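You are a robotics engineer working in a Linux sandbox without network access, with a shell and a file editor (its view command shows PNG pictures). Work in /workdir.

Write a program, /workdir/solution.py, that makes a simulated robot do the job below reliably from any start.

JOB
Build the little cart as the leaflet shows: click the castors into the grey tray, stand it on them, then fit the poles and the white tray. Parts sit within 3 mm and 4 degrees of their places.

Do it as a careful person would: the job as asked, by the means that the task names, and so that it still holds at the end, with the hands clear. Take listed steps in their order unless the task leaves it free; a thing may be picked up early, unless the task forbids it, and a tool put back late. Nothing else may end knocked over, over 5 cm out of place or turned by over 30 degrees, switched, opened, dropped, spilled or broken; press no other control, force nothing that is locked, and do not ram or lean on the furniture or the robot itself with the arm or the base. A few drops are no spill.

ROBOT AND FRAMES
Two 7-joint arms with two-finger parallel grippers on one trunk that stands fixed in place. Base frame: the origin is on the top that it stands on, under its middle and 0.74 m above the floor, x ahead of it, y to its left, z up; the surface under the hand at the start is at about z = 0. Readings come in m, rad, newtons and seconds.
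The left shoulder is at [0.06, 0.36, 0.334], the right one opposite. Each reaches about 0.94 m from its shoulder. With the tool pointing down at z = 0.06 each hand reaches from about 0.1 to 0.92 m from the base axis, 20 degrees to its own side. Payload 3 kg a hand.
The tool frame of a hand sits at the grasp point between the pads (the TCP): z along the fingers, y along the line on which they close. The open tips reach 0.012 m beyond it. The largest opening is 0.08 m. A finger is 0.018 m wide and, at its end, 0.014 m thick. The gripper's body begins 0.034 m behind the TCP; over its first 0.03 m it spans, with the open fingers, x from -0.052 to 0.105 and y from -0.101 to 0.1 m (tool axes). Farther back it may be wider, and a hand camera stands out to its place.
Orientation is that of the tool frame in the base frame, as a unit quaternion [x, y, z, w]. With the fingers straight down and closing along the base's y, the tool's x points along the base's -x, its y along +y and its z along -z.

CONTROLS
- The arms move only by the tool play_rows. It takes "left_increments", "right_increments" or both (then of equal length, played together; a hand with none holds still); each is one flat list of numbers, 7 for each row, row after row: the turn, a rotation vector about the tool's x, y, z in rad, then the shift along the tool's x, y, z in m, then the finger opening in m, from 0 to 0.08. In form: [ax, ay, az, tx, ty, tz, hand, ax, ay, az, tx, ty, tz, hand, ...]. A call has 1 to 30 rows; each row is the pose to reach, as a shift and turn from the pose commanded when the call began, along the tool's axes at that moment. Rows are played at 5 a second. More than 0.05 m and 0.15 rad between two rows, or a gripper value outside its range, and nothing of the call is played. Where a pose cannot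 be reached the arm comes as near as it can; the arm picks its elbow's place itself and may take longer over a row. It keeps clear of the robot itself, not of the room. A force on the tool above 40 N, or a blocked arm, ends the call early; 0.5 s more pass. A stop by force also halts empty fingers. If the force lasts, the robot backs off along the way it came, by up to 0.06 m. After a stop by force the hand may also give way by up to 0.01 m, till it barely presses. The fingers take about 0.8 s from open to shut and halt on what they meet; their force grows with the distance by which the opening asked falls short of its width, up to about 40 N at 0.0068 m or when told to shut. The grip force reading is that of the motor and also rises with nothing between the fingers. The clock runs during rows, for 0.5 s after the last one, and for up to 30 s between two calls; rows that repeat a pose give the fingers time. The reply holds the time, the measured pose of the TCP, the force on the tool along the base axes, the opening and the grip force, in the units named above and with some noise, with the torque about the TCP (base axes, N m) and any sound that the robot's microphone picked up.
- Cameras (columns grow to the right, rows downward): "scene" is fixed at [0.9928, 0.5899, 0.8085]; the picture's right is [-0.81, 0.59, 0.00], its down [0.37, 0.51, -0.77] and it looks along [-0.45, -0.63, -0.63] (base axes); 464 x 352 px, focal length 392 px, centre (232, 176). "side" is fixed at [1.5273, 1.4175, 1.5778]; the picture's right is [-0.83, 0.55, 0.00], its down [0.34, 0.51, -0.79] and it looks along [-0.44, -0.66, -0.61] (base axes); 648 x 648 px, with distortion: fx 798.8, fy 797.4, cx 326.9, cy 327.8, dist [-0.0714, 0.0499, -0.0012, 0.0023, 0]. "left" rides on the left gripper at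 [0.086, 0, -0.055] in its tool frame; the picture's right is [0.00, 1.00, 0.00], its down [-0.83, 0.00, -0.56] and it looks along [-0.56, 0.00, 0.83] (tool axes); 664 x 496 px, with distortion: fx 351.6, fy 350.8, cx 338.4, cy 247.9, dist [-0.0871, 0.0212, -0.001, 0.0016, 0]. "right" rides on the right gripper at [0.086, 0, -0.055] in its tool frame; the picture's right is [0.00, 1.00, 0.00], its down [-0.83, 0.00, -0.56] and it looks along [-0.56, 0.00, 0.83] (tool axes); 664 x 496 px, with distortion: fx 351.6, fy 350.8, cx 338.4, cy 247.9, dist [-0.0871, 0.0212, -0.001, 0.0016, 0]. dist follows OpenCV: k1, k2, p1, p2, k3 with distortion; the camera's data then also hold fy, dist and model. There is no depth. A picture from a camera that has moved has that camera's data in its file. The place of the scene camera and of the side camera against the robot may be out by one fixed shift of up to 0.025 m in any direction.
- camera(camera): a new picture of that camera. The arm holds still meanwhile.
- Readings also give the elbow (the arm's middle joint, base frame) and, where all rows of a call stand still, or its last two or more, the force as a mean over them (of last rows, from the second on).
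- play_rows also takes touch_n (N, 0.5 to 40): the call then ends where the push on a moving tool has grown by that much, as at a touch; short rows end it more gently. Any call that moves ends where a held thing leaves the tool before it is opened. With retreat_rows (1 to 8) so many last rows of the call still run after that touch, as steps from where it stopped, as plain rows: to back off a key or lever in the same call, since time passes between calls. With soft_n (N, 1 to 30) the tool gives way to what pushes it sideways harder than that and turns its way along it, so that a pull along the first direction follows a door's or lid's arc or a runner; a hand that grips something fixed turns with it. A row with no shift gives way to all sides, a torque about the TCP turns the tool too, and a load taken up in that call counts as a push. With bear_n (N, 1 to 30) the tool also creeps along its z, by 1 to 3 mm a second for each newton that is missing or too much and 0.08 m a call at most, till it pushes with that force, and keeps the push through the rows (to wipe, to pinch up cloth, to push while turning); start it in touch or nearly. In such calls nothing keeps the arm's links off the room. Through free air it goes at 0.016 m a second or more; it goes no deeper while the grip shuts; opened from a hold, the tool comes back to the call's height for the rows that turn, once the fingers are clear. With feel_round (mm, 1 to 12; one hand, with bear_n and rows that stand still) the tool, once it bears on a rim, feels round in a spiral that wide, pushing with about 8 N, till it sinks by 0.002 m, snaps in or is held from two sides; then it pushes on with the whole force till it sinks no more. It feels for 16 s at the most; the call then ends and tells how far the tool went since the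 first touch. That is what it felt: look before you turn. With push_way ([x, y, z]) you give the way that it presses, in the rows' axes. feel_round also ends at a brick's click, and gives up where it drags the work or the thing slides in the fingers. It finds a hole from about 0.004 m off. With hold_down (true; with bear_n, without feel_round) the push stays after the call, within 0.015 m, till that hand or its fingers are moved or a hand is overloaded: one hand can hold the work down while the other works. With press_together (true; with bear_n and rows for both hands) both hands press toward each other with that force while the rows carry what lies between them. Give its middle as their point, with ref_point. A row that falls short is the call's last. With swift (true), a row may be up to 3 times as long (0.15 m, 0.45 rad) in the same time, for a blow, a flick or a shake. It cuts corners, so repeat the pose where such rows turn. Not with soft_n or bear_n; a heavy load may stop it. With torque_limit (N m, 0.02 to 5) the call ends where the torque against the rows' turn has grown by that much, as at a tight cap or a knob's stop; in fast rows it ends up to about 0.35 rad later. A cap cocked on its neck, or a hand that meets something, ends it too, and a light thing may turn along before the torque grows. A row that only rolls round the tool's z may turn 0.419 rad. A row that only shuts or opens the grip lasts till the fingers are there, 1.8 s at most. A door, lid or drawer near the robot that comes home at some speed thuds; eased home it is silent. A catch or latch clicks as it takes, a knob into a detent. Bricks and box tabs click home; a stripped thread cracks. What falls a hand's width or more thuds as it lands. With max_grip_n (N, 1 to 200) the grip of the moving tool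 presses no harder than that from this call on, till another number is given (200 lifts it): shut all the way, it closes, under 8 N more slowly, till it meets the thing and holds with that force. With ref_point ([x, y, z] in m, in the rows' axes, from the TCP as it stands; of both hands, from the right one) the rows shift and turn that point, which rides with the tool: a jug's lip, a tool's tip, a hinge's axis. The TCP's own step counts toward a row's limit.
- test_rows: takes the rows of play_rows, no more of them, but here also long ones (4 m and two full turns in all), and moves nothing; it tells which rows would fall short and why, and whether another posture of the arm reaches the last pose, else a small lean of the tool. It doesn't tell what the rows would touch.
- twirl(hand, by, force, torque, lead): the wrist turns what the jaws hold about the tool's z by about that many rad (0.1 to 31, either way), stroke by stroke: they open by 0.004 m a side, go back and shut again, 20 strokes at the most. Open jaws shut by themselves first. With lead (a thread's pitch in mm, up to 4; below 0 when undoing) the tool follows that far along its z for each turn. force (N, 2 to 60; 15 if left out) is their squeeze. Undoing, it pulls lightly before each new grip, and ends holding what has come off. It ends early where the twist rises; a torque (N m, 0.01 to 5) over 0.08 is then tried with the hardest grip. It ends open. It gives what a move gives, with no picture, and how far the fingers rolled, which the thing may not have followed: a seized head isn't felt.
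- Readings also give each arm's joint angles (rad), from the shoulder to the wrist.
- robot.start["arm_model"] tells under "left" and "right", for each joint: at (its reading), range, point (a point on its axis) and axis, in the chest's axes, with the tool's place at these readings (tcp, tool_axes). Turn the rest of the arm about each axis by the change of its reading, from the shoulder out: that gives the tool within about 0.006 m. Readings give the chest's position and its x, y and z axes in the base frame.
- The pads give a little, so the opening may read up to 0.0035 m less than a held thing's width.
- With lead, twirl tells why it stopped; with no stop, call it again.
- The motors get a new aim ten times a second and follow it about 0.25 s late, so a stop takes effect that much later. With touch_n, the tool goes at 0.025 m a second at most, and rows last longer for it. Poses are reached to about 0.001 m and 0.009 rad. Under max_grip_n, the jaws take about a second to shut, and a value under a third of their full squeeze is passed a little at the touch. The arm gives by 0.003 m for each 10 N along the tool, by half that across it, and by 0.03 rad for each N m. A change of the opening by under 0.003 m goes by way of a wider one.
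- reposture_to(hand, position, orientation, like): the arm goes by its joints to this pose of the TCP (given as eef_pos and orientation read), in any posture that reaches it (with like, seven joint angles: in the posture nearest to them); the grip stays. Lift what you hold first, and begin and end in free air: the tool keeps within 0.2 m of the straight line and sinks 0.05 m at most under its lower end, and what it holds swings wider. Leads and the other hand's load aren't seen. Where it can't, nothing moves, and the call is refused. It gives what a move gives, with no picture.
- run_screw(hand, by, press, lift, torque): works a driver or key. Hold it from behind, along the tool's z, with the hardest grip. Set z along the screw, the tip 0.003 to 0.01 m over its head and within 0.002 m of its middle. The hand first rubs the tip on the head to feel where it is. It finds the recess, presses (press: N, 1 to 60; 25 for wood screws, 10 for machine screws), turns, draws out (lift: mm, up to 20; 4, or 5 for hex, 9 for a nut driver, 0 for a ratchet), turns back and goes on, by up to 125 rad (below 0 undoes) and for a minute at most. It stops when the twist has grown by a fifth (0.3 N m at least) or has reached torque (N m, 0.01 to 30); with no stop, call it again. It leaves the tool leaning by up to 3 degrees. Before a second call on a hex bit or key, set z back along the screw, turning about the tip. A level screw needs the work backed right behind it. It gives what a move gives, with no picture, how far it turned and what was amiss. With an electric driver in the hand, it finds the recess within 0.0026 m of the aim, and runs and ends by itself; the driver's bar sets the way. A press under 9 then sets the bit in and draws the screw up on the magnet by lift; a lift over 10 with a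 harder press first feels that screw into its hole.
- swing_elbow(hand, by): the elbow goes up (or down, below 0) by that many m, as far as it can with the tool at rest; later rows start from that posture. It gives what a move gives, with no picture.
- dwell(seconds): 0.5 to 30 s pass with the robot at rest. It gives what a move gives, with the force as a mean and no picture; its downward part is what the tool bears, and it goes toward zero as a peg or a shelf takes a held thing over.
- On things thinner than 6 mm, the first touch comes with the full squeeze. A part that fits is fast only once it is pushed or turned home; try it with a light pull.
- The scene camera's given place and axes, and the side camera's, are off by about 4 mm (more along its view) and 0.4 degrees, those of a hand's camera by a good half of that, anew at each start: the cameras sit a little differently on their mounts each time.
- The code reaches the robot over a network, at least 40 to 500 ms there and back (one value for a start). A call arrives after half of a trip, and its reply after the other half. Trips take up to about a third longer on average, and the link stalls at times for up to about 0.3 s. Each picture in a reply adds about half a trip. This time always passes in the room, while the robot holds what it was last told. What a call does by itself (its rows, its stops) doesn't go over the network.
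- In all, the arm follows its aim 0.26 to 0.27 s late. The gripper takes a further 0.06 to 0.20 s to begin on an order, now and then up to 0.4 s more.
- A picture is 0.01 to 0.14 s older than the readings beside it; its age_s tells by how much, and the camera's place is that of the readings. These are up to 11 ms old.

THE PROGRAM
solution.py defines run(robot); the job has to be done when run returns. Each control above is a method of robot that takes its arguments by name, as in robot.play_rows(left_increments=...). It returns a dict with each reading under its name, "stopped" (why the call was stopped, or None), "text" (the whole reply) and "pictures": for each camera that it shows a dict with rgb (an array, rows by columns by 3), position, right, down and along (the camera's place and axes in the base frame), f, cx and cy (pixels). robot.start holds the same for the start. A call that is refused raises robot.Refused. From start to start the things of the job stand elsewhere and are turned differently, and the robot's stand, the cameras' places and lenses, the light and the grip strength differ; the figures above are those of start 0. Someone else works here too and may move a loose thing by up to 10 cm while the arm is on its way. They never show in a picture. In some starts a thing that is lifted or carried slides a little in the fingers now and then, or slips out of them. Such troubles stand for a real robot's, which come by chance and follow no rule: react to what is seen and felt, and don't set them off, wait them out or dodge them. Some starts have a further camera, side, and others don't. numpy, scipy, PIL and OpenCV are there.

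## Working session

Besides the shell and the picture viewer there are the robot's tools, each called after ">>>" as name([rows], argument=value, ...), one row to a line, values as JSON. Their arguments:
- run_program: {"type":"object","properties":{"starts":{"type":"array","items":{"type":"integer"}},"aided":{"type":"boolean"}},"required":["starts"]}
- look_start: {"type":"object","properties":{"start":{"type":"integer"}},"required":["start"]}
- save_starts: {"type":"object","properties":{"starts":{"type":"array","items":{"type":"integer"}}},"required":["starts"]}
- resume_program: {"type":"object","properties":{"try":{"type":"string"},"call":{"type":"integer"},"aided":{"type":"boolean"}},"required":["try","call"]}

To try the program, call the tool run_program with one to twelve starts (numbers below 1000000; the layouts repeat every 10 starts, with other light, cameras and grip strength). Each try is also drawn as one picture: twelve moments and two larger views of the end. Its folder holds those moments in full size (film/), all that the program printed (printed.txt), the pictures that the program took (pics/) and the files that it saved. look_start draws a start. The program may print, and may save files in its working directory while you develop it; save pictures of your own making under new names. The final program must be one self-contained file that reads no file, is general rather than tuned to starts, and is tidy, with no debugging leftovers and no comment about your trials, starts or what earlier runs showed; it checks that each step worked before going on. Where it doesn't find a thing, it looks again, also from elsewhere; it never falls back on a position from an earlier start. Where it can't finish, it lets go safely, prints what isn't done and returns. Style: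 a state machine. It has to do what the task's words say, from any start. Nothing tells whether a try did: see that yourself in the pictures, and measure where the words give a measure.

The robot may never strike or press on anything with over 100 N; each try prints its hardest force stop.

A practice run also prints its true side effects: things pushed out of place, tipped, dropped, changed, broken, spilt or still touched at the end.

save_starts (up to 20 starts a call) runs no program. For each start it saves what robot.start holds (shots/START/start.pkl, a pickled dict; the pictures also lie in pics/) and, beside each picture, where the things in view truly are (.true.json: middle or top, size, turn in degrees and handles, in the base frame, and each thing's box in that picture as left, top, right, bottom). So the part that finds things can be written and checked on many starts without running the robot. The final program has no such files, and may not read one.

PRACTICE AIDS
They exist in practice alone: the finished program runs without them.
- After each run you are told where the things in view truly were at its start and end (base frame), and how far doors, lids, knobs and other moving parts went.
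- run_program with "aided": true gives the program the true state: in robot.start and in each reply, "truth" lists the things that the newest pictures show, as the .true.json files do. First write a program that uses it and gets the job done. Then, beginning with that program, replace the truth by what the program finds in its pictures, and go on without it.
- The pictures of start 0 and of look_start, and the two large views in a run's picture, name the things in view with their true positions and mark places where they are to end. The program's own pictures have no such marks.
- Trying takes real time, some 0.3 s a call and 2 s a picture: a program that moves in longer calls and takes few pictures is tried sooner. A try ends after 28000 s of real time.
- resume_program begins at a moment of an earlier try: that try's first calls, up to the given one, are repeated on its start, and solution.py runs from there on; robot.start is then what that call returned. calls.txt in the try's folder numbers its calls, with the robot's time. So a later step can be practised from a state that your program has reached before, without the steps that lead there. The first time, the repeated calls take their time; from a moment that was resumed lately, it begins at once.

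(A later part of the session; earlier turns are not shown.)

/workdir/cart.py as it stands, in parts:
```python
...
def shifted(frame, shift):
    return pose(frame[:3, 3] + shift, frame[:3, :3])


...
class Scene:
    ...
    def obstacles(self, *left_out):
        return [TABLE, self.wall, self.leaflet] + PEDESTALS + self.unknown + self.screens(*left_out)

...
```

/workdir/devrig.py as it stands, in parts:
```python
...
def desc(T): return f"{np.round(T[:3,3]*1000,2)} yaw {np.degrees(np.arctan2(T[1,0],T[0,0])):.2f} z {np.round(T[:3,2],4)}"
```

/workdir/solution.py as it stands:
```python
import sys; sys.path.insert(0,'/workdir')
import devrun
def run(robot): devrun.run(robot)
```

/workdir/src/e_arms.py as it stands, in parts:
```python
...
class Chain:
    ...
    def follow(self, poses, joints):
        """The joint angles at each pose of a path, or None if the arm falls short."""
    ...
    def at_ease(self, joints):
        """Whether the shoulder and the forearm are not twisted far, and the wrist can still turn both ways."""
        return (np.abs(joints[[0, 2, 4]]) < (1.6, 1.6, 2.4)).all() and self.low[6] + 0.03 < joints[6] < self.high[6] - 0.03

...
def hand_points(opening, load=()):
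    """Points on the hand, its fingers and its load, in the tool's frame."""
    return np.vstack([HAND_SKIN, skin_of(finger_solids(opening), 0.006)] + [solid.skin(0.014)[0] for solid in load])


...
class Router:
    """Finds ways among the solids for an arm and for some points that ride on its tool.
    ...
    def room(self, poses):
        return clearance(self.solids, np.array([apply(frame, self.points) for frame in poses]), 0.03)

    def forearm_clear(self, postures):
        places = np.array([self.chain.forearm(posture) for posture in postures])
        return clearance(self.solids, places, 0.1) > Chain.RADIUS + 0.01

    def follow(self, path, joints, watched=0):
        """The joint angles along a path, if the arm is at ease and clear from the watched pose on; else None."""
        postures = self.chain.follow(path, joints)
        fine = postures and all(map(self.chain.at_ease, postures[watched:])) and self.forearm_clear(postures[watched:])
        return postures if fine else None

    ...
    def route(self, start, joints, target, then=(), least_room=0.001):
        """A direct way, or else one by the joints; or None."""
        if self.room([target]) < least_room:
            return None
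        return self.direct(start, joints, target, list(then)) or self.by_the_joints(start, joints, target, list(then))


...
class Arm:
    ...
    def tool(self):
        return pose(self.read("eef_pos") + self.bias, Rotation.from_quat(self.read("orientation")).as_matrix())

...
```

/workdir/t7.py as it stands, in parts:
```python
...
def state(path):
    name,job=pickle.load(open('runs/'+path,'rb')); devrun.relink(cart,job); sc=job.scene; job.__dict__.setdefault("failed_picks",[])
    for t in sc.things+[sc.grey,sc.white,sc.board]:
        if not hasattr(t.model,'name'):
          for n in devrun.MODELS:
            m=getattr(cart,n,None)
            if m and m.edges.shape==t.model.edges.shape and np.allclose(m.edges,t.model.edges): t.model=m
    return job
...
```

```bash
cd /workdir && sed -n 94,150p runs/029_start13/trace.txt | cut -c1-170 | uniq -c | head -40; grep "^plan" runs/029_start13/trace.txt | uniq -c | cut -c1-120
```

```text
      1 == place call 245 pic 56 t 620 real 812 cpu 194
      1     hold 1 0.86 [-0.2  0.2  0. ] 0.5
      1     fit board pic56 [0.97] moved 1.0 0.1 -> [ 510.11 -402.17    0.9 ] yaw -0.16 z [0.001  0.0011 1.    ]
      1   miss [-0.5 -0.2 15.9]
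      1   [258] play_ r 637.3 {'touch_n': 5.0} stopped in row 10 (right hand): the force on the tool changed by as mu [0.6192, -0.4532, 0.0541] F [-0.1, -0.9, 0.1] [0.02, 0.01, 0
      1   high -0.2 False [-0.1 -0.9  0.1]
      1 == fetch_castor call 260 pic 57 t 640 real 837 cpu 195
      1 plan right castor [ 0.62   -0.4511  0.0523] tilts 0 0 0.0 [0.56   0.0369 0.0686]
      1 == fetch_castor call 260 pic 57 t 640 real 840 cpu 198
      1 plan right castor [ 0.62   -0.4511  0.0523] tilts 0 0 0.0 [0.56   0.0369 0.0686]
      1 == fetch_castor call 260 pic 57 t 640 real 844 cpu 202
      1 plan right castor [ 0.62   -0.4511  0.0523] tilts 20 20 0.3 [0.56   0.0369 0.0686]
      1 == fetch_castor call 260 pic 57 t 640 real 846 cpu 205
      1 plan right castor [ 0.62   -0.4511  0.0523] tilts 20 20 0.3 [0.56   0.0369 0.0686]
      1 == fetch_castor call 260 pic 57 t 640 real 850 cpu 208
      1 plan right castor [ 0.62   -0.4511  0.0523] tilts 20 20 0.3 [0.56   0.0369 0.0686]
      1 == fetch_castor call 260 pic 57 t 640 real 853 cpu 211
      1 plan right castor [ 0.62   -0.4511  0.0523] tilts 20 20 0.3 [0.56   0.0369 0.0686]
      1 == fetch_castor call 260 pic 57 t 640 real 855 cpu 213
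      1 plan right castor [ 0.62   -0.4511  0.0523] tilts 40 40 0.3 [0.56   0.0369 0.0686]
      1 == fetch_castor call 260 pic 57 t 640 real 859 cpu 216
      1 plan right castor [ 0.62   -0.4511  0.0523] tilts 40 40 0.3 [0.56   0.0369 0.0686]
      1 == fetch_castor call 260 pic 57 t 640 real 862 cpu 220
      1 plan right castor [ 0.62   -0.4511  0.0523] tilts 0 0 2.0 [0.56   0.0369 0.0686]
      1 == fetch_castor call 260 pic 57 t 640 real 865 cpu 223
      1 plan right castor [ 0.62   -0.4511  0.0523] tilts 0 0 2.0 [0.56   0.0369 0.0686]
      1 == fetch_castor call 260 pic 57 t 640 real 868 cpu 225
      1 plan right castor [ 0.62   -0.4511  0.0523] tilts 20 20 2.0 [0.56   0.0369 0.0686]
      1 == fetch_castor call 260 pic 57 t 640 real 871 cpu 229
      1 plan right castor [ 0.62   -0.4511  0.0523] tilts 20 20 2.0 [0.56   0.0369 0.0686]
      1 == fetch_castor call 260 pic 57 t 640 real 874 cpu 231
      1 plan right castor [ 0.62   -0.4511  0.0523] tilts 40 40 0.3 [0.56   0.0369 0.0686]
      1 == fetch_castor call 260 pic 57 t 640 real 877 cpu 234
      1 plan right castor [ 0.62   -0.4511  0.0523] tilts 40 40 2.0 [0.56   0.0369 0.0686]
      1 == fetch_castor call 260 pic 57 t 640 real 884 cpu 239
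      1 plan right castor [ 0.62   -0.4511  0.0523] tilts 40 40 2.0 [0.56   0.0369 0.0686]
      1 == fetch_castor call 260 pic 57 t 640 real 888 cpu 243
      1 plan right castor [ 0.62   -0.4511  0.0523] tilts 30 15 5.0 [ 0.64   -0.55    0.0225]
      1 == fetch_castor call 260 pic 57 t 640 real 921 cpu 269
      1 plan right castor [ 0.62   -0.4511  0.0523] tilts 30 15 5.0 [ 0.64   -0.55    0.0225]
      1 plan right castor [ 0.6143 -0.4425  0.0506] tilts 1 0 0.0 [ 0.4013 -0.2093  0.0685]
      1 plan right castor [ 0.5342 -0.4425  0.0507] tilts 9 10 0.3 [ 0.5579 -0.2094  0.0683]
      1 plan right castor [ 0.3343 -0.3587  0.0222] tilts 21 21 5.0 [ 0.28   -0.55    0.0225]
      1 plan right castor [ 0.3334 -0.3654  0.0222] tilts 20 21 5.0 [ 0.28   -0.49    0.0225]
      1 plan right castor [ 0.2791 -0.4883  0.0213] tilts 24 20 0.3 [0.4026 0.0368 0.0687]
      1 plan right castor [ 0.5421 -0.6091  0.0197] tilts 5 5 0.3 [ 0.64   -0.55    0.0225]
      1 plan right castor [ 0.6398 -0.5488  0.019 ] tilts 44 50 0.3 [ 0.6196 -0.4509  0.0515]
      2 plan right castor [ 0.62   -0.4511  0.0523] tilts 0 0 0.0 [0.56   0.0369 0.0686]
      4 plan right castor [ 0.62   -0.4511  0.0523] tilts 20 20 0.3 [0.56   0.0369 0.0686]
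      2 plan right castor [ 0.62   -0.4511  0.0523] tilts 40 40 0.3 [0.56   0.0369 0.0686]
      2 plan right castor [ 0.62   -0.4511  0.0523] tilts 0 0 2.0 [0.56   0.0369 0.0686]
      2 plan right castor [ 0.62   -0.4511  0.0523] tilts 20 20 2.0 [0.56   0.0369 0.0686]
      1 plan right castor [ 0.62   -0.4511  0.0523] tilts 40 40 0.3 [0.56   0.0369 0.0686]
      2 plan right castor [ 0.62   -0.4511  0.0523] tilts 40 40 2.0 [0.56   0.0369 0.0686]
      4 plan right castor [ 0.62   -0.4511  0.0523] tilts 30 15 5.0 [ 0.64   -0.55    0.0225]
      1 plan right castor [ 0.62   -0.4511  0.0523] tilts 50 5 5.0 [ 0.64   -0.55    0.0225]
      1 plan right castor [ 0.62   -0.4511  0.0523] tilts 28 32 5.0 [ 0.64   -0.55    0.0225]
      1 plan right castor [ 0.62   -0.4511  0.0523] tilts 44 21 5.0 [ 0.64   -0.55    0.0225]
      1 plan right castor [ 0.62   -0.4511  0.0523] tilts 36 25 5.0 [ 0.64   -0.55    0.0225]
      1 plan right castor [ 0.62   -0.4511  0.0523] tilts 22 40 5.0 [ 0.64   -0.61    0.0225]
      1 plan right castor [ 0.62   -0.4511  0.0523] tilts 44 21 5.0 [ 0.64   -0.55    0.0225]
      2 plan right castor [ 0.62   -0.4511  0.0523] tilts 50 5 5.0 [ 0.64   -0.55    0.0225]
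      1 plan right castor [ 0.6189 -0.4561  0.0508] tilts 16 10 2.0 [0.5598 0.037  0.0687]
      1 plan right grey tray [ 0.491  -0.0849  0.0006] tilts 0 90 0 [0.48 0.04 0.27]
      1 plan right grey tray [ 0.5451 -0.0816  0.0005] tilts 0 90 0 [0.48 0.04 0.27]
      1 plan right pole [ 0.4646 -0.3623  0.0992] tilts 0 0 0.0 [ 0.402 -0.213  0.155]
      1 plan right pole [ 0.4647 -0.4425  0.0992] tilts 0 0 0.0 [0.402  0.0321 0.1556]
      1 plan right pole [ 0.3949 -0.3624  0.0994] tilts 0 0 0.0 [ 0.5574 -0.2143  0.1555]
      1 plan right pole [ 0.3946 -0.4426  0.0992] tilts 0 0 0.0 [0.5578 0.0316 0.1557]
      1 plan left white tray [0.5305 0.2648 0.0407] tilts 0 0 0.0 [ 0.4796 -0.0911  0.2667]
```

```bash
cd /workdir && cat > t34.py <<'EOF'
from sim import *
job=state('029_start13/state260.pkl'); arm=job.right; sc=job.scene
print(desc(arm.aim),arm.joints,arm.opening,arm.width,arm.chain.at_ease(arm.joints))
R=Router(arm,hand_points(0.056),sc.obstacles())
for dz in np.arange(0,0.1,0.01): print(round(dz,2),round(R.room([shifted(arm.aim,dz*Z)]),4),end=' ')
print()
P=[shifted(arm.aim,dz*Z) for dz in np.arange(0,0.3,0.02)]
Q=arm.chain.follow(P,arm.joints); print(np.round(Q,2)[::3]); print([R.forearm_clear([q]) for q in Q])
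target=tool([0.45,-0.51,0.38],45)
print(R.route(arm.aim,arm.joints,target) is not None)
print(arm.chain.low,arm.chain.high)
EOF
python t34.py; sed -n 150,185p runs/029_start13/trace.txt | grep -v "^plan\|^== fetch_castor call 260" | cut -c1-200
```

```text
[ 619.76 -452.46  100.16] yaw -120.74 z [ 0.392  0.662 -0.639] [-0.703  0.508  0.377  2.152  1.175  0.756 -2.409] 0.062 0.0557 True
0.0 -0.0341 0.01 -0.0241 0.02 -0.0141 0.03 -0.0041 0.04 0.0059 0.05 0.0121 0.06 0.0121 0.07 0.0121 0.08 0.0121 0.09 0.0121 
[[-0.7   0.51  0.38  2.15  1.18  0.76 -2.41]
 [-0.71  0.36  0.38  2.19  1.14  0.82 -2.3 ]
 [-0.72  0.23  0.38  2.21  1.1   0.9  -2.19]
 [-0.73  0.12  0.37  2.19  1.06  0.99 -2.08]
 [-0.75  0.02  0.37  2.15  1.02  1.09 -1.98]]
[True, True, True, True, True, True, True, True, True, True, True, True, True, True, True]
True
[-2.8023 -1.6679 -2.8023  0.1647 -2.8023 -0.516  -3.5877] [2.8023 1.6679 2.8023 2.9769 2.8023 3.0641 2.0169]
fetch_castor: the right arm has no clear way to its side
== recover call 260 pic 57 t 640 real 1254 cpu 587
== survey call 260 pic 57 t 640 real 1254 cpu 587
    fit board pic60 [0.92] moved 0.9 0.1 -> [ 509.54 -402.11    0.14] yaw -0.02 z [0.0011 0.0016 1.    ]
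    fit grey tray pic60 [0.92] moved 0.2 0.1 -> [491.04 -85.66   0.33] yaw 89.70 z [-0.0016  0.0001 -1.    ]
    fit white tray pic60 [0.93] moved 0.4 0.0 -> [530.36 265.    40.85] yaw -56.09 z [ 0.0011 -0.0026  1.    ]
    things boa@-[ 510. -402.    0.] gre@-[491. -86.   0.] whi@-[530. 265.  41.] cas@gr cas@gr cas@gr pol@bo pol@bo pol@bo pol@bo str@-[ 620. -456.   44.]
== fetch_castor call 273 pic 61 t 695 real 1304 cpu 594
stray [ 0.6196 -0.4564  0.0439] [ 0.6189 -0.4561  0.0508] [ 0.0959  0.1776 -0.9794] 0.7278139438183951
    fit castor pic63 [0.78] moved 0.9 0.7 -> [ 618.33 -456.82   50.73] yaw 59.42 z [ 0.0957  0.1891 -0.9773]
    fit castor pic64 [0.76] moved 1.7 0.8 -> [ 619.63 -456.59   49.6 ] yaw 59.82 z [ 0.0882  0.1802 -0.9797]
== place call 285 pic 65 t 727 real 1338 cpu 599
    hold 1 0.84 [-0.2  0.3  0. ] 1.3
    fit grey tray pic65 [0.92] moved 0.7 0.0 -> [491.4  -86.14   0.72] yaw 89.67 z [-0.0017  0.0002 -1.    ]
  miss [ 2.   1.5 16.7]
  [291] play_ r 745.4 {'touch_n': 10.0}  [0.5599, 0.0374, 0.0726] F [-0.2, -0.5, 2.6] [-0.07, -0.22, -0.05] g 0.0399 ['heard: snap']
  high -1.8 True [-0.2 -0.5  2.6]
== fetch_grey_tray call 293 pic 66 t 748 real 1364 cpu 600
    fit grey tray pic66 [0.91] moved 1.3 0.4 -> [490.99 -84.89   0.61] yaw 90.09 z [-0.0016  0.0002 -1.    ]
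    fit grey tray pic67 [0.92] moved 1.6 0.0 -> [491.29 -86.44   0.35] yaw 90.12 z [-0.0015 -0.0003 -1.    ]
== hand_over call 313 pic 68 t 789 real 1407 cpu 604
  [314] play_ r 792.1  stopped in row 9 (right hand): the held thing left the tool; the comma [0.5916, -0.0864, 0.0873] F [-0.3, -0.2, 0.4] [0.02, 0.02, -0.04] g 0.0001 
hand_over: the right arm stopped: stopped in row 9 (right hand): the held thing left the tool; the commanded pose is now the measured one
== recover call 314 pic 68 t 792 real 1415 cpu 605
== survey call 315 pic 68 t 794 real 1417 cpu 605
    fit board pic71 [0.97] moved 0.5 0.0 -> [ 509.47 -402.44   -0.18] yaw 0.01 z [0.0011 0.0021 1.    ]
    fit grey tray pic71 [0.92] moved 0.0 0.0 -> [544.94 -81.35   0.16] yaw 90.09 z [ 0.0001  0.0001 -1.    ]
    fit white tray pic71 [0.92] moved 0.3 0.0 -> [530.48 264.79  40.68] yaw -56.11 z [ 0.0011 -0.0027  1.    ]
    things boa@-[ 509. -402.   -0.] whi@-[530. 265.  41.] cas@gr cas@gr cas@gr cas@gr pol@bo pol@bo pol@bo pol@bo gre@-[545. -81.   0.]
```

```bash
cd /workdir; ls; wc -l src/*.py; cat build.sh go.sh; cat devrun.py
```

```text
__pycache__
build.sh
bundle.py
cart.py
cart_run.py
dev.py
devrig.py
devrun.py
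drops
e1.py
e10.py
e2.py
e3.py
e4.py
e5.py
e6.py
e7.py
e8.py
e9.py
ed.py
exp_full.py
go.sh
heat.py
last.sh
lst.py
mont.py
off.py
pics
runs
setbacks
shots
sim.py
slips.py
solution.py
src
start0
t1.py
t10.py
t11.py
t12.py
t13.py
t14.py
t15.py
t16.py
t17.py
t18.py
t19.py
t2.py
t20.py
t21.py
t22.py
t23.py
t24.py
t25.py
t26.py
t27.py
t28.py
t29.py
t3.py
t30.py
t31.py
t32.py
t33.py
t34.py
t4.py
t5.py
t6.py
t7.py
t8.py
t9.py
tr.sh
v
   224 src/a_geometry.py
   201 src/b_models.py
   230 src/c_pictures.py
   265 src/d_search.py
   359 src/e_arms.py
   253 src/f_scene.py
   166 src/g_planning.py
   515 src/h_job.py
  2213 total
cd /workdir && cat src/*.py > cart.py
# go.sh [statefile]: freeze the sources and write a dev solution.py
cd /workdir; sh build.sh; python -c "import cart" && cp cart.py cart_run.py
if [ -n "$1" ]; then printf "import sys; sys.path.insert(0,'/workdir')\nimport devrun\ndef run(robot): devrun.resume(robot,'/workdir/runs/$1')\n" > solution.py
else printf "import sys; sys.path.insert(0,'/workdir')\nimport devrun\ndef run(robot): devrun.run(robot)\n" > solution.py; fi
"""dev entry: runs cart.Job under the Spy, tracing states and fits into trace.txt"""
import sys; sys.path.insert(0,'/workdir')
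from devrig import *
import importlib.util, shutil, traceback, re
def load_cart():
    shutil.copy('/workdir/cart_run.py','cart_used.py')
    spec=importlib.util.spec_from_file_location('cart','cart_used.py'); m=importlib.util.module_from_spec(spec); sys.modules['cart']=m; spec.loader.exec_module(m); return m
STATES='set_down survey calibrate_cameras fetch_castor fetch_grey_tray fetch_pole fetch_white_tray hand_over place inspect press_white_tray recover finish seek_pole seek_castor'.split()
MODELS='GREY_BELLY_UP GREY_UPRIGHT WHITE_UPRIGHT BOARD CASTOR POLE STRAY ANY_POLE'.split()
def relink(cart,job):
    sc=job.scene
    for t in sc.things+[sc.grey,sc.white,sc.board]:
        for n in MODELS:
            m=getattr(cart,n,None)
            if m and getattr(t.model,'name',None)==n: t.model=m
def instrument(cart,spy,job):
    t0=time.time(); cart.Job.MOST_SETBACKS=int(open('/workdir/setbacks').read())
    for n in MODELS:
        if hasattr(cart,n): getattr(cart,n).name=n
    def wrap(name):
        f=getattr(cart.Job,name)
        def g(self):
            spy.tag=name; print(f'== {name} call {spy.calls} pic {spy.n} t {spy.rd["t"]:.0f} real {time.time()-t0:.0f} cpu {time.process_time():.0f}',flush=True)
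            rig=job.rig; r=rig.robot; rd=rig.reading; rig.robot=None; rig.reading={k:v for k,v in rd.items() if k!='pictures'}
            ov=job.overview; job.overview=ov if name=='calibrate_cameras' else []; pickle.dump((name,job),open(f"state{spy.calls}.pkl","wb")); job.overview=ov; rig.robot=r; rig.reading=rd
            return f(self)
        g.__name__=name; setattr(cart.Job,name,g)
    for n in STATES:
        if hasattr(cart.Job,n): wrap(n)
    cf=cart.Scene.confirm; fit=cart.fit; last=[]
    def fit2(*a,**k):
        r=fit(*a,**k); last.append(round(r[1],2)); return r
    cart.fit=fit2
    def confirm(self,thing,pictures,*a,**k):
        last.clear(); b=thing.frame; r=cf(self,thing,pictures,*a,**k); d,ang=cart.gap_between(b,thing.frame)
        if spy.tag not in('survey','calibrate_cameras') or thing.kind not in('pole','castor'): print(f'    fit {thing.kind} pic{spy.n-1} {last} moved {d*1000:.1f} {ang:.1f} -> {desc(thing.frame)}')
        return r
    cart.Scene.confirm=confirm
    up=cart.Scene.update
    def update(self,pictures):
        up(self,pictures); print('    things',' '.join(f"{t.kind[:3]}@{getattr(t.carrier,'kind',getattr(t.carrier,'side','-'))[:2]}"+(f'{np.round(t.centre*1000)}' if t.carrier is None else '') for t in self.things))
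    cart.Scene.update=update
    import json; drops=json.load(open('/workdir/drops')); rng=np.random.default_rng(int(abs(spy.start['right_eef_pos'][0]*1e4+spy.start['right_wrist_force'][0]*10))+drops.get('seed',0)); arun=cart.Arm.run; dropped=[]
    def run2(self,poses,**o):
        kind=job.part and job.part.kind
        if self.load and len(poses)>12 and spy.tag in('place','hand_over') and drops.get(kind,0)>0 and job.part.holder is self:
            drops[kind]-=1; k=int(len(poses)*rng.uniform(0.25,0.85)); n=max(0,k-20)
            if n: arun(self,poses[:n],**o)
            w=self.width; call=job.rig.call
            def call2(control,**a):
                for key in a:
                    if 'increments' in key: r=np.array(a[key]).reshape(-1,7); r[k-n:,6]=min(0.08,w+0.012); a[key]=r.ravel().tolist()
                return call(control,**a)
            job.rig.call=call2; self.play(poses[n:k+4]); del job.rig.call
            self.grip(min(0.08,w+0.012)); self.grip(0.0); print('  DROPPED',kind,self.tool[:3,3],self.width)
            if not job.holds(): raise cart.Trouble('dropped on purpose')
            poses=poses[k+4:]
        return arun(self,poses,**o)
    cart.Arm.run=run2
def traced(spy,f):
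    out=sys.stdout; sys.stdout=open('trace.txt','w',buffering=1)
    try: f()
    except Exception: traceback.print_exc(file=sys.stdout); print('CRASH')
    sys.stdout.close(); sys.stdout=out
    lines=open('trace.txt').read().split('\n')
    bad=[l[:90] for l in lines if re.match(r'^[a-z_]+: |The cart|Not done|CRASH|\w+Error',l)]
    print('; '.join(bad[:7]+bad[7:][-2:]), '| t',spy.rd['t'],'calls',spy.calls)
def run(robot):
    cart=load_cart(); spy=Spy(robot,False); job=cart.Job(spy); instrument(cart,spy,job); traced(spy,job.run)
def resume(robot,path,hook=None):
    cart=load_cart(); spy=Spy(robot,False); name,job=pickle.load(open(path,'rb')); job.rig.robot=spy; job.rig.call('dwell',seconds=0.5)
    spy.calls=int(re.findall(r'state(\d+)',path)[0])+1
    relink(cart,job); instrument(cart,spy,job)
    def go():
        n=(hook(cart,job) if hook else None) or name
        job.run(getattr(job,n))
    traced(spy,go)
```

```bash
cd /workdir; cat src/a_geometry.py src/b_models.py
```

```text
"""Build the little cart: castors into the grey tray, turn it over, poles, white tray.

The parts are found by fitting models of them to the pictures of the hand cameras.  Moves
are planned against those models, and a state machine checks each step before the next.
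Lengths are in metres and angles in degrees, unless a name or a docstring says otherwise.
"""
import copy
import itertools
from collections import namedtuple
from functools import cached_property

import cv2
import numpy as np
from scipy.spatial.transform import Rotation


class Trouble(Exception):
    """A step did not go as planned."""


# ---------------------------------------------------------------------------- geometry

X, Y, Z = np.eye(3)
MM = 0.001
DOWN = np.diag([-1.0, 1.0, -1.0])


def unit(v):
    return np.asarray(v, float) / (np.linalg.norm(v, axis=-1, keepdims=True) + 1e-12)


def turn(axis, degrees):
    return cv2.Rodrigues(unit(axis) * np.radians(degrees))[0]


def pose(position=(0, 0, 0), rotation=None):
    result = np.eye(4)
    result[:3, 3] = position
    if rotation is not None:
        result[:3, :3] = rotation
    return result


def inverse(frame):
    return pose(-frame[:3, :3].T @ frame[:3, 3], frame[:3, :3].T)


def apply(frame, points):
    return np.asarray(points, float) @ frame[:3, :3].T + frame[:3, 3]


def shifted(frame, shift):
    return pose(frame[:3, 3] + shift, frame[:3, :3])


def twist(values):
    """The pose given by a shift and a rotation vector (rad)."""
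    return pose(values[:3], cv2.Rodrigues(np.array(values[3:6], float))[0])


def rotation_vector(rotation):
    return cv2.Rodrigues(np.ascontiguousarray(rotation))[0].ravel()


def angle_between(a, b):
    return float(np.degrees(np.arccos(np.clip(unit(a) @ unit(b), -1, 1))))


def gap_between(a, b):
    """Distance and angle between two poses."""
    angle = np.linalg.norm(rotation_vector(a[:3, :3].T @ b[:3, :3]))
    return float(np.linalg.norm(a[:3, 3] - b[:3, 3])), float(np.degrees(angle))


def heading(vector):
    return float(np.degrees(np.arctan2(vector[1], vector[0])))


def wrapped(degrees, period=360.0):
    return (degrees + period / 2) % period - period / 2


def axes(z, x_hint=None):
    """The rotation whose z is given and whose x lies nearest to the hint."""
    z = unit(z)
    if x_hint is None:
        x_hint = X if abs(z[0]) < 0.9 else Y
    y = unit(np.cross(z, x_hint))
    return np.column_stack([np.cross(y, z), y, z])


def tool(position, yaw=0.0, pitch=0.0):
    """A tool pose: fingers down, pitched about their closing line, turned about the vertical."""
    return pose(position, turn(Z, yaw) @ turn(Y, pitch) @ DOWN)


def tilt(frame):
    """How far a tool leans from fingers down."""
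    return angle_between(frame[:3, 2], -Z)


def yaw_of(frame):
    """How far a tool is turned about the vertical."""
    return np.degrees(np.arctan2(-frame[..., 1, 0] - frame[..., 0, 1], frame[..., 1, 1] - frame[..., 0, 0]))


def glide(start, end, step, swing, extra_turn=0.0):
    """The poses along a straight move, at most a step and a swing (degrees) apart."""
    lean, end_lean = (rotation_vector(turn(Z, -yaw_of(frame)) @ frame[:3, :3] @ DOWN) for frame in (start, end))
    yaw, spin = yaw_of(start), wrapped(yaw_of(end) - yaw_of(start)) + extra_turn
    way = end[:3, 3] - start[:3, 3]
    angle = np.hypot(spin, np.degrees(np.linalg.norm(end_lean - lean)))
    count = int(np.ceil(max(np.linalg.norm(way) / step, angle / swing, 1)))
    return [pose(start[:3, 3] + share * way,
                 turn(Z, yaw + share * spin) @ cv2.Rodrigues(lean + share * (end_lean - lean))[0] @ DOWN)
            for share in np.arange(1, count + 1) / count]


class Solid:
    """A box, or a rod along its own z, for lines of sight and for clearances."""

    def __init__(self, frame, half, is_rod=False):
        self.frame, self.half, self.is_rod = frame, np.array(half, float), is_rod

    def moved(self, frame):
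        return Solid(frame @ self.frame, self.half, self.is_rod)

    @cached_property
    def bounds(self):
        reach = np.abs(self.frame[:3, :3]) @ self.half
        return np.array([self.frame[:3, 3] - reach, self.frame[:3, 3] + reach])

    def distance(self, points):
        local = np.abs((points - self.frame[:3, 3]) @ self.frame[:3, :3])
        if self.is_rod:
            over = np.stack([np.hypot(local[..., 0], local[..., 1]), local[..., 2]], -1) - self.half[1:]
        else:
            over = local - self.half
        return np.linalg.norm(np.maximum(over, 0), axis=-1) + np.minimum(over.max(-1), 0)

    def hides(self, eye, points, grown=0.0):
        """Which of the points lie behind this solid, seen from the eye."""
        half = np.maximum(self.half + grown, 1e-5)
        start = (eye - self.frame[:3, 3]) @ self.frame[:3, :3]
        ray = (points - eye) @ self.frame[:3, :3] + 1e-12
        a, b = (-half - start) / ray, (half - start) / ray
        enter, leave = np.minimum(a, b), np.maximum(a, b)
        if not self.is_rod:
            enter, leave = enter.max(-1), leave.min(-1)
            return (enter < leave) & (enter < 1) & (leave > 0)
        square = (ray[..., :2] ** 2).sum(-1)
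        middle = -(ray[..., :2] * start[..., :2]).sum(-1) / square
        spread = middle ** 2 - ((start[..., :2] ** 2).sum(-1) - half[0] ** 2) / square
        root = np.sqrt(np.maximum(spread, 0))
        enter, leave = np.maximum(enter[..., 2], middle - root), np.minimum(leave[..., 2], middle + root)
        return (spread > 0) & (enter < leave) & (enter < 1) & (leave > 0)

    def skin(self, spacing):
        """Points that cover the surface, and their outward normals."""
        def spread(half):
            return np.linspace(-half, half, int(np.ceil(2 * half / spacing)) + 1)

        points, normals = [], []
        if self.is_rod:
            radius, half = self.half[1:]
            for r, heights, on_end in [(radius, spread(half), False)] + [
                    (r, (-half, half), True) for r in np.arange(radius - spacing / 2, 0, -spacing)]:
                around = np.linspace(0, 2 * np.pi, max(4, int(2 * np.pi * r / spacing)), endpoint=False)
                for a, z in itertools.product(around, heights):
                    points.append([r * np.cos(a), r * np.sin(a), z])
                    normals.append(Z * np.sign(z) if on_end else [np.cos(a), np.sin(a), 0])
        else:
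            for k, side in itertools.product(range(3), (-1, 1)):
                ranges = [[side * h] if i == k else spread(h) for i, h in enumerate(self.half)]
                face = list(itertools.product(*ranges))
                points += face
                normals += [side * np.eye(3)[k]] * len(face)
        return apply(self.frame, points), np.array(normals) @ self.frame[:3, :3].T


def box(xs, ys, zs):
    """A box from its ranges in mm."""
    ranges = np.array([xs, ys, zs], float) * MM
    return Solid(pose(ranges.mean(1)), np.abs(ranges[:, 1] - ranges[:, 0]) / 2)


def rod(a, b, radius):
    """A rod from its ends and radius in mm."""
    a, b = np.array(a, float) * MM, np.array(b, float) * MM
    return Solid(pose((a + b) / 2, axes(b - a)), [radius * MM, radius * MM, np.linalg.norm(b - a) / 2], True)


def hidden(solids, eye, points, grown=0.0):
    """Which of the points lie behind one of the solids, seen from the eye."""
    result, sights = np.zeros(len(points), bool), unit(points - eye)
    for solid in solids:
        centre = solid.frame[:3, 3] - eye
        beside = centre @ centre - np.linalg.norm(solid.half + abs(grown)) ** 2
        near = np.flatnonzero(sights @ centre > (np.sqrt(beside) if beside > 0 else -np.inf))
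        if len(near):
            result[near] |= solid.hides(eye, points[near], grown)
    return result


def skin_of(solids, spacing):
    return np.vstack([solid.skin(spacing)[0] for solid in solids])


def clearance(solids, points, limit=0.05):
    """The least distance from the points to the solids, counted up to a limit."""
    points = points.reshape(-1, 3)
    columns = np.ascontiguousarray(points.T)
    bounds = np.array([solid.bounds for solid in solids])
    gaps = np.maximum(bounds[:, 0] - columns.max(1), columns.min(1) - bounds[:, 1]).max(1)
    for k in np.argsort(gaps):
        reach = max(limit, 0)
        if gaps[k] > reach:
            break
        near = ((columns > bounds[k, 0, :, None] - reach) & (columns < bounds[k, 1, :, None] + reach)).all(0)
        if near.any():
            limit = min(limit, solids[k].distance(points[near]).min())
    return limit


# ------------------------------------------------------------------------------ models
# An edge is a set of rows: point, tangent, outward direction, and whether the outward side
# is the brighter (1), the darker (-1) or either (0).  Shapes are written in mm.

def ring(centre, axis, radius, shade=0, arc=(0, 360), spacing=2.0, x_hint=None):
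    count = max(3, int(np.radians(arc[1] - arc[0]) * radius / spacing))
    a = np.radians(arc[0] + (np.arange(count) + 0.5) / count * (arc[1] - arc[0]))
    frame = axes(axis, x_hint)
    outward = np.column_stack([np.cos(a), np.sin(a), 0 * a]) @ frame.T
    points = (np.array(centre) + radius * outward) * MM
    return np.column_stack([points, np.cross(frame[:, 2], outward), outward, np.full(count, shade)])


def line(a, b, outward, shade=0, spacing=6.0):
    a, b = np.array(a, float), np.array(b, float)
    count = max(2, int(np.linalg.norm(b - a) / spacing))
    points = (a + ((np.arange(count) + 0.5) / count)[:, None] * (b - a)) * MM
    return np.column_stack([points, np.tile(np.r_[unit(b - a), unit(outward), shade], (count, 1))])


def outline(xs, ys, z, corner=0.0, shade=0, spacing=6.0):
    """A level rectangle with rounded corners."""
    edges = []
    for x, side in zip(xs, (-X, X)):
        edges.append(line((x, ys[0] + corner, z), (x, ys[1] - corner, z), side, shade, spacing))
    for y, side in zip(ys, (-Y, Y)):
        edges.append(line((xs[0] + corner, y, z), (xs[1] - corner, y, z), side, shade, spacing))
    if corner:
        for (i, j), start in zip(((1, 1), (0, 1), (0, 0), (1, 0)), range(0, 360, 90)):
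            centre = (xs[i] + corner * (1 - 2 * i), ys[j] + corner * (1 - 2 * j), z)
            edges.append(ring(centre, Z, corner, shade, (start, start + 90), spacing / 2))
    return np.vstack(edges)


class Model:
    """The solids of a thing, its fixed edges, and the rods whose flanks show as edges.

    A flank is (rod, shade, lowest z, highest z).  The screens are what hides an edge.
    """

    def __init__(self, solids, edges, flanks=(), spacing=2.0, screens=None):
        self.solids, self.edges, self.flanks, self.spacing = solids, np.vstack(edges), flanks, spacing
        self.screens = solids if screens is None else screens

    def at(self, frame):
        return [solid.moved(frame) for solid in self.solids]

    def seen_from(self, eye):
        """The edges that show from a point given in the model's own frame."""
        edges = [self.edges]
        for solid, shade, lowest, highest in self.flanks:
            centre, axis, (radius, half) = solid.frame[:3, 3], solid.frame[:3, 2], solid.half[1:]
            toward = (eye - centre) - ((eye - centre) @ axis) * axis
            cosine = radius / (np.linalg.norm(toward) + 1e-9)
            for side in (-1, 1) if cosine < 0.9 else ():
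                outward = cosine * unit(toward) + side * np.sqrt(1 - cosine ** 2) * np.cross(axis, unit(toward))
                ends = [(centre + radius * outward + end * half * axis) / MM for end in (-1, 1)]
                flank = line(*ends, outward, shade, self.spacing)
                edges.append(flank[(flank[:, 2] > lowest * MM) & (flank[:, 2] < highest * MM)])
        edges = np.vstack(edges)
        return edges[~hidden(self.screens, eye, edges[:, :3], -0.3 * MM)]


# A tray: origin between the tops of its corner posts, z out of the open side, x along it.
CORNERS = [(-123, -78), (123, -78), (123, 78), (-123, 78)]
POSTS = np.array([(x, y, 0) for x, y in CORNERS]) * MM
GREY_HEIGHT = 0.042
GREY_RIM = -0.006
GREY_BELLY = -0.028
WHITE_HEIGHT = 0.041
RIB_Y = 0.040
WALL_Y = 0.093
SOCKET_DEPTH = 0.024
WHITE_SOCKET_DEPTH = 0.020


def tray(height, rim, belly, edges):
    shell = [box((-134, 134), (-89, 89), (belly, belly + 3))]
    for side in (-1, 1):
        shell += [box((-125, 125), (91.5 * side, 94.5 * side), (belly, rim)),
                  box((136.5 * side, 139.5 * side), (-80, 80), (belly, rim)),
                  box((-100, 100), (38 * side, 42 * side), (1.2 - height, belly))]
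    posts = [rod((x, y, -height), (x, y, 0), 12) for x, y in CORNERS]
    cores = [rod((x, y, 2.5 - height), (x, y, -2.5), 12) for x, y in CORNERS]
    edges = edges + [outline((-139.5, 139.5), (-94.5, 94.5), z, 15.7) for z in (rim, belly)]
    return Model(shell + posts, edges, [(post, 0, -height, belly - 1) for post in posts], 2.5, shell + cores)


GREY_BELLY_UP = tray(42, -6.1, -28, [ring((x, y, -42), Z, 12, -1) for x, y in CORNERS]
                     + [ring((x, y, -40.6), Z, 4.2, 1, spacing=1.0) for x, y in CORNERS]
                     + [outline((-99.6, 99.6), (y - 1.9, y + 1.9), -40.8, 0, -1) for y in (-40, 40)])
GREY_UPRIGHT = tray(42, -6.1, -28, [ring((x, y, 0), Z, 12, -1) for x, y in CORNERS]
                    + [ring((x, y, 0), Z, 8.65, 1) for x, y in CORNERS]
                    + [outline((-136.7, 136.7), (-91.7, 91.7), -6, 13, 1)])
WHITE_UPRIGHT = tray(41, -0.5, -21.5, [ring((x, y, 0), Z, 11.8, -1) for x, y in CORNERS]
                     + [outline((-136.4, 136.4), (-91.4, 91.4), -0.5, 13, 1)])

# The parts board: origin under its middle, x from the poles' block to the castors' block.
BOARD_BLOCKS = [((-155, 155), (-95, 95), 8.4), ((15, 135), (-70, 70), 24.8), ((-140, -20), (-70, 70), 39)]
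BOARD_HOLES = [(x, y) for x in (115, 35) for y in (40, -40)]
BOARD = Model([box(xs, ys, (0, z)) for xs, ys, z in BOARD_BLOCKS],
              [outline(xs, ys, z) for xs, ys, z in BOARD_BLOCKS]
              + [ring((x, y, 24.8), Z, 4.65, 1, spacing=1.5) for x, y in BOARD_HOLES])
BOARD_POLE_HOLES = [(x, y) for x in (-45, -115) for y in (40, -40)]
BOARD_HOLE_MOUTHS = [rod((x, y, 38), (x, y, 40), 9) for x, y in BOARD_POLE_HOLES]

# A castor: origin in the middle of the axle, z along the stem, x toward the stem's side.
WHEEL_RADIUS = 0.0205
WHEEL_WIDTH = 0.036
SHOULDER = np.array([0.010, 0.0, 0.0265])
STEM_TIP = np.array([0.010, 0.0, 0.0385])
WHEEL = rod((0, -18, 0), (0, 18, 0), 20.5)
HOOD = rod((0, -16.9, 0), (0, 16.9, 0), 22.4)
HOOD_LIP = -5.0
NECK = rod((10, 0, 10), (10, 0, 26.5), 10.3)
STEM = rod((10, 0, 26.5), (10, 0, 38.5), 3.9)
TAB = box((-29.2, -16), (-3.5, 3.5), (12, 15.8))


def castor():
    edges = [ring((10, 0, 26.4), Z, 9.8, spacing=1.5), ring((10, 0, 38.2), Z, 3.5, spacing=0.7)]
    edges += [line((-29.2, -3.5, z), (-29.2, 3.5, z), -X, 0, 1.5) for z in (12, 15.8)]
    flanks = [(rod((0, -4.1, 0), (0, 4.1, 0), 19.8), 0, -30, HOOD_LIP), (HOOD, 0, HOOD_LIP, 30),
              (NECK, 0, 17, 25.5), (STEM, 0, 26.5, 37.5)]
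    for side in (-1, 1):
        hub = ring((0, 4.1 * side, 0), Y, 19.8, -1, (16, 164), 1.5, X)
        hub[:, 6:9] = side * Y
        edges += [hub, ring((0, 17.55 * side, 0), Y, 20.05, 1, (16, 164), 1.5, X),
                  ring((0, 17.7 * side, 0), Y, 20, 1, (167, 373), 2, X),
                  ring((0, 16.9 * side, 0), Y, 22.4, 0, (167, 373), 2, X)]
        edges += [line((x * side, -16.9, z), (x * side, 16.9, z), -Z, 0, 2) for x, z in ((21.83, -5.04), (20.36, -4.7))]
        edges += [line((-29.2, 3.5 * side, z), (-19, 3.5 * side, z), side * Y, 0, 1.5) for z in (12, 15.8)]
        flanks.append((rod((0, 4.1 * side, 0), (0, 16.5 * side, 0), 20.5), 1, -30, HOOD_LIP))
    screens = [rod((0, -17.5, 0), (0, 17.5, 0), 19.6), rod((10, 0, 10), (10, 0, 26), 9.7),
               rod((10, 0, 26), (10, 0, 38), 3.6), TAB]
    screens += [rod((x, -16.8, z), (x, 16.8, z), 17.5) for x, z in ((-3.7, 2.8), (0, 4.6), (3.7, 2.8))]
    return Model([rod((0, -18, 1), (0, 18, 1), 21.5), NECK, STEM], edges, flanks, 1.5, screens)


def castor_paint():
    """Rows of point, normal and paint on a castor: 0 is dark, 1 light, 2 either of them, 3 red."""
    def painted(solid, paint, spacing, keep):
        points, normals = solid.skin(spacing * MM)
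        return np.column_stack([points, normals, np.full(len(points), paint)])[keep(points, np.abs(normals[:, 1]) > 0.9)]

    def tread(points, on_end):
        return ~on_end & (points[:, 2] < (HOOD_LIP - 1) * MM)

    def outside(points, _):
        return HOOD.distance(points) > 0

    return np.vstack([
        painted(rod((0, -15.6, 0), (0, -6.8, 0), 20), 0, 4.5, tread),
        painted(rod((0, 6.8, 0), (0, 15.6, 0), 20), 0, 4.5, tread),
        painted(rod((0, -2, 0), (0, 2, 0), 19.5), 1, 4.5, tread),
        painted(rod((0, -17.5, 0), (0, 17.5, 0), 19.5), 0, 4.5, lambda _, on_end: on_end),
        painted(rod((0, -15, 0), (0, 15, 0), 22), 1, 4.5, lambda p, on_end: ~on_end & (p[:, 2] > (HOOD_LIP + 1) * MM)),
        painted(rod((10, 0, 10), (10, 0, 25.5), 9), 2, 4.5, outside),
        painted(rod((10, 0, 28), (10, 0, 37), 3), 2, 3.0, outside),
        painted(box((-28.5, -20), (-2.4, 2.4), (13, 15)), 3, 2.5, outside)])


CASTOR = castor()
CASTOR_PAINT = castor_paint()

# A pole: origin in its middle, z along it.
POLE_LENGTH = 0.180
POLE_RADIUS = 0.008
POLE = Model([rod((0, 0, -90), (0, 0, 90), 8)],
             [ring((0, 0, z * end), Z, radius, spacing=1.0) for z, radius in ((87.5, 8), (90, 6.3)) for end in (-1, 1)],
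             [(rod((0, 0, -87), (0, 0, 87), 8), 0, -90, 90)], 4.0,
             [rod((0, 0, -87.5), (0, 0, 87.5), 8), rod((0, 0, -90), (0, 0, 90), 6.3)])

# Where the parts sit on the board and in the grey tray, in the frames of these.
BOARD_CASTOR_SEATS = [pose(np.array([x, y, 25]) * MM, turn(X, 180)) @ pose(-SHOULDER) for x, y in BOARD_HOLES]
BOARD_POLE_SEATS = [pose(np.array([x, y, 99]) * MM) for x, y in BOARD_POLE_HOLES]
CART_CASTOR_SEATS = [pose([x * MM, y * MM, -GREY_HEIGHT], turn(Z, 90)) @ pose(-SHOULDER) for x, y in CORNERS]
CART_POLE_SEATS = [pose([x * MM, y * MM, POLE_LENGTH / 2 - SOCKET_DEPTH]) for x, y in CORNERS]


def finger_solids(opening):
    """The two fingers in the tool's frame."""
    inner = opening / 2 / MM
    solids = []
    for side in (-1, 1):
        solids.append(box((-9, 9), (side * inner, side * (inner + 14)), (-8, 12)))
        shank = pose(np.array([0, side * (inner + 16), -19]) * MM, turn(X, 26 * side))
        solids.append(Solid(shank, np.array([10.5, 4.5, 15]) * MM))
        solids.append(box((-11, 11), (side * (inner + 11), side * (inner + 27)), (-36, -24)))
    return solids


CAMERA_AT = np.array([0.086, 0.0, -0.055])
CAMERA_LOOKS = unit([-0.56, 0.0, 0.83])
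HAND_SOLIDS = [box((-21, 21), (-101, 101), (-70, -34)), box((-29, 29), (-101, 101), (-108, -70)),
               box((-53, -21), (-19, 19), (-79, -41)), rod((25, 0, -95), (88, 0, -70), 6),
               Solid(pose(np.array([93, 0, -65]) * MM, turn(Y, -34)), np.array([13, 17, 13]) * MM),
               box((-38, 38), (-94, 0), (-150, -110)), box((-6, 6), (0, 104), (-130, -108)),
               rod((0, 0, -108), (0, 0, -295), 47)]
```

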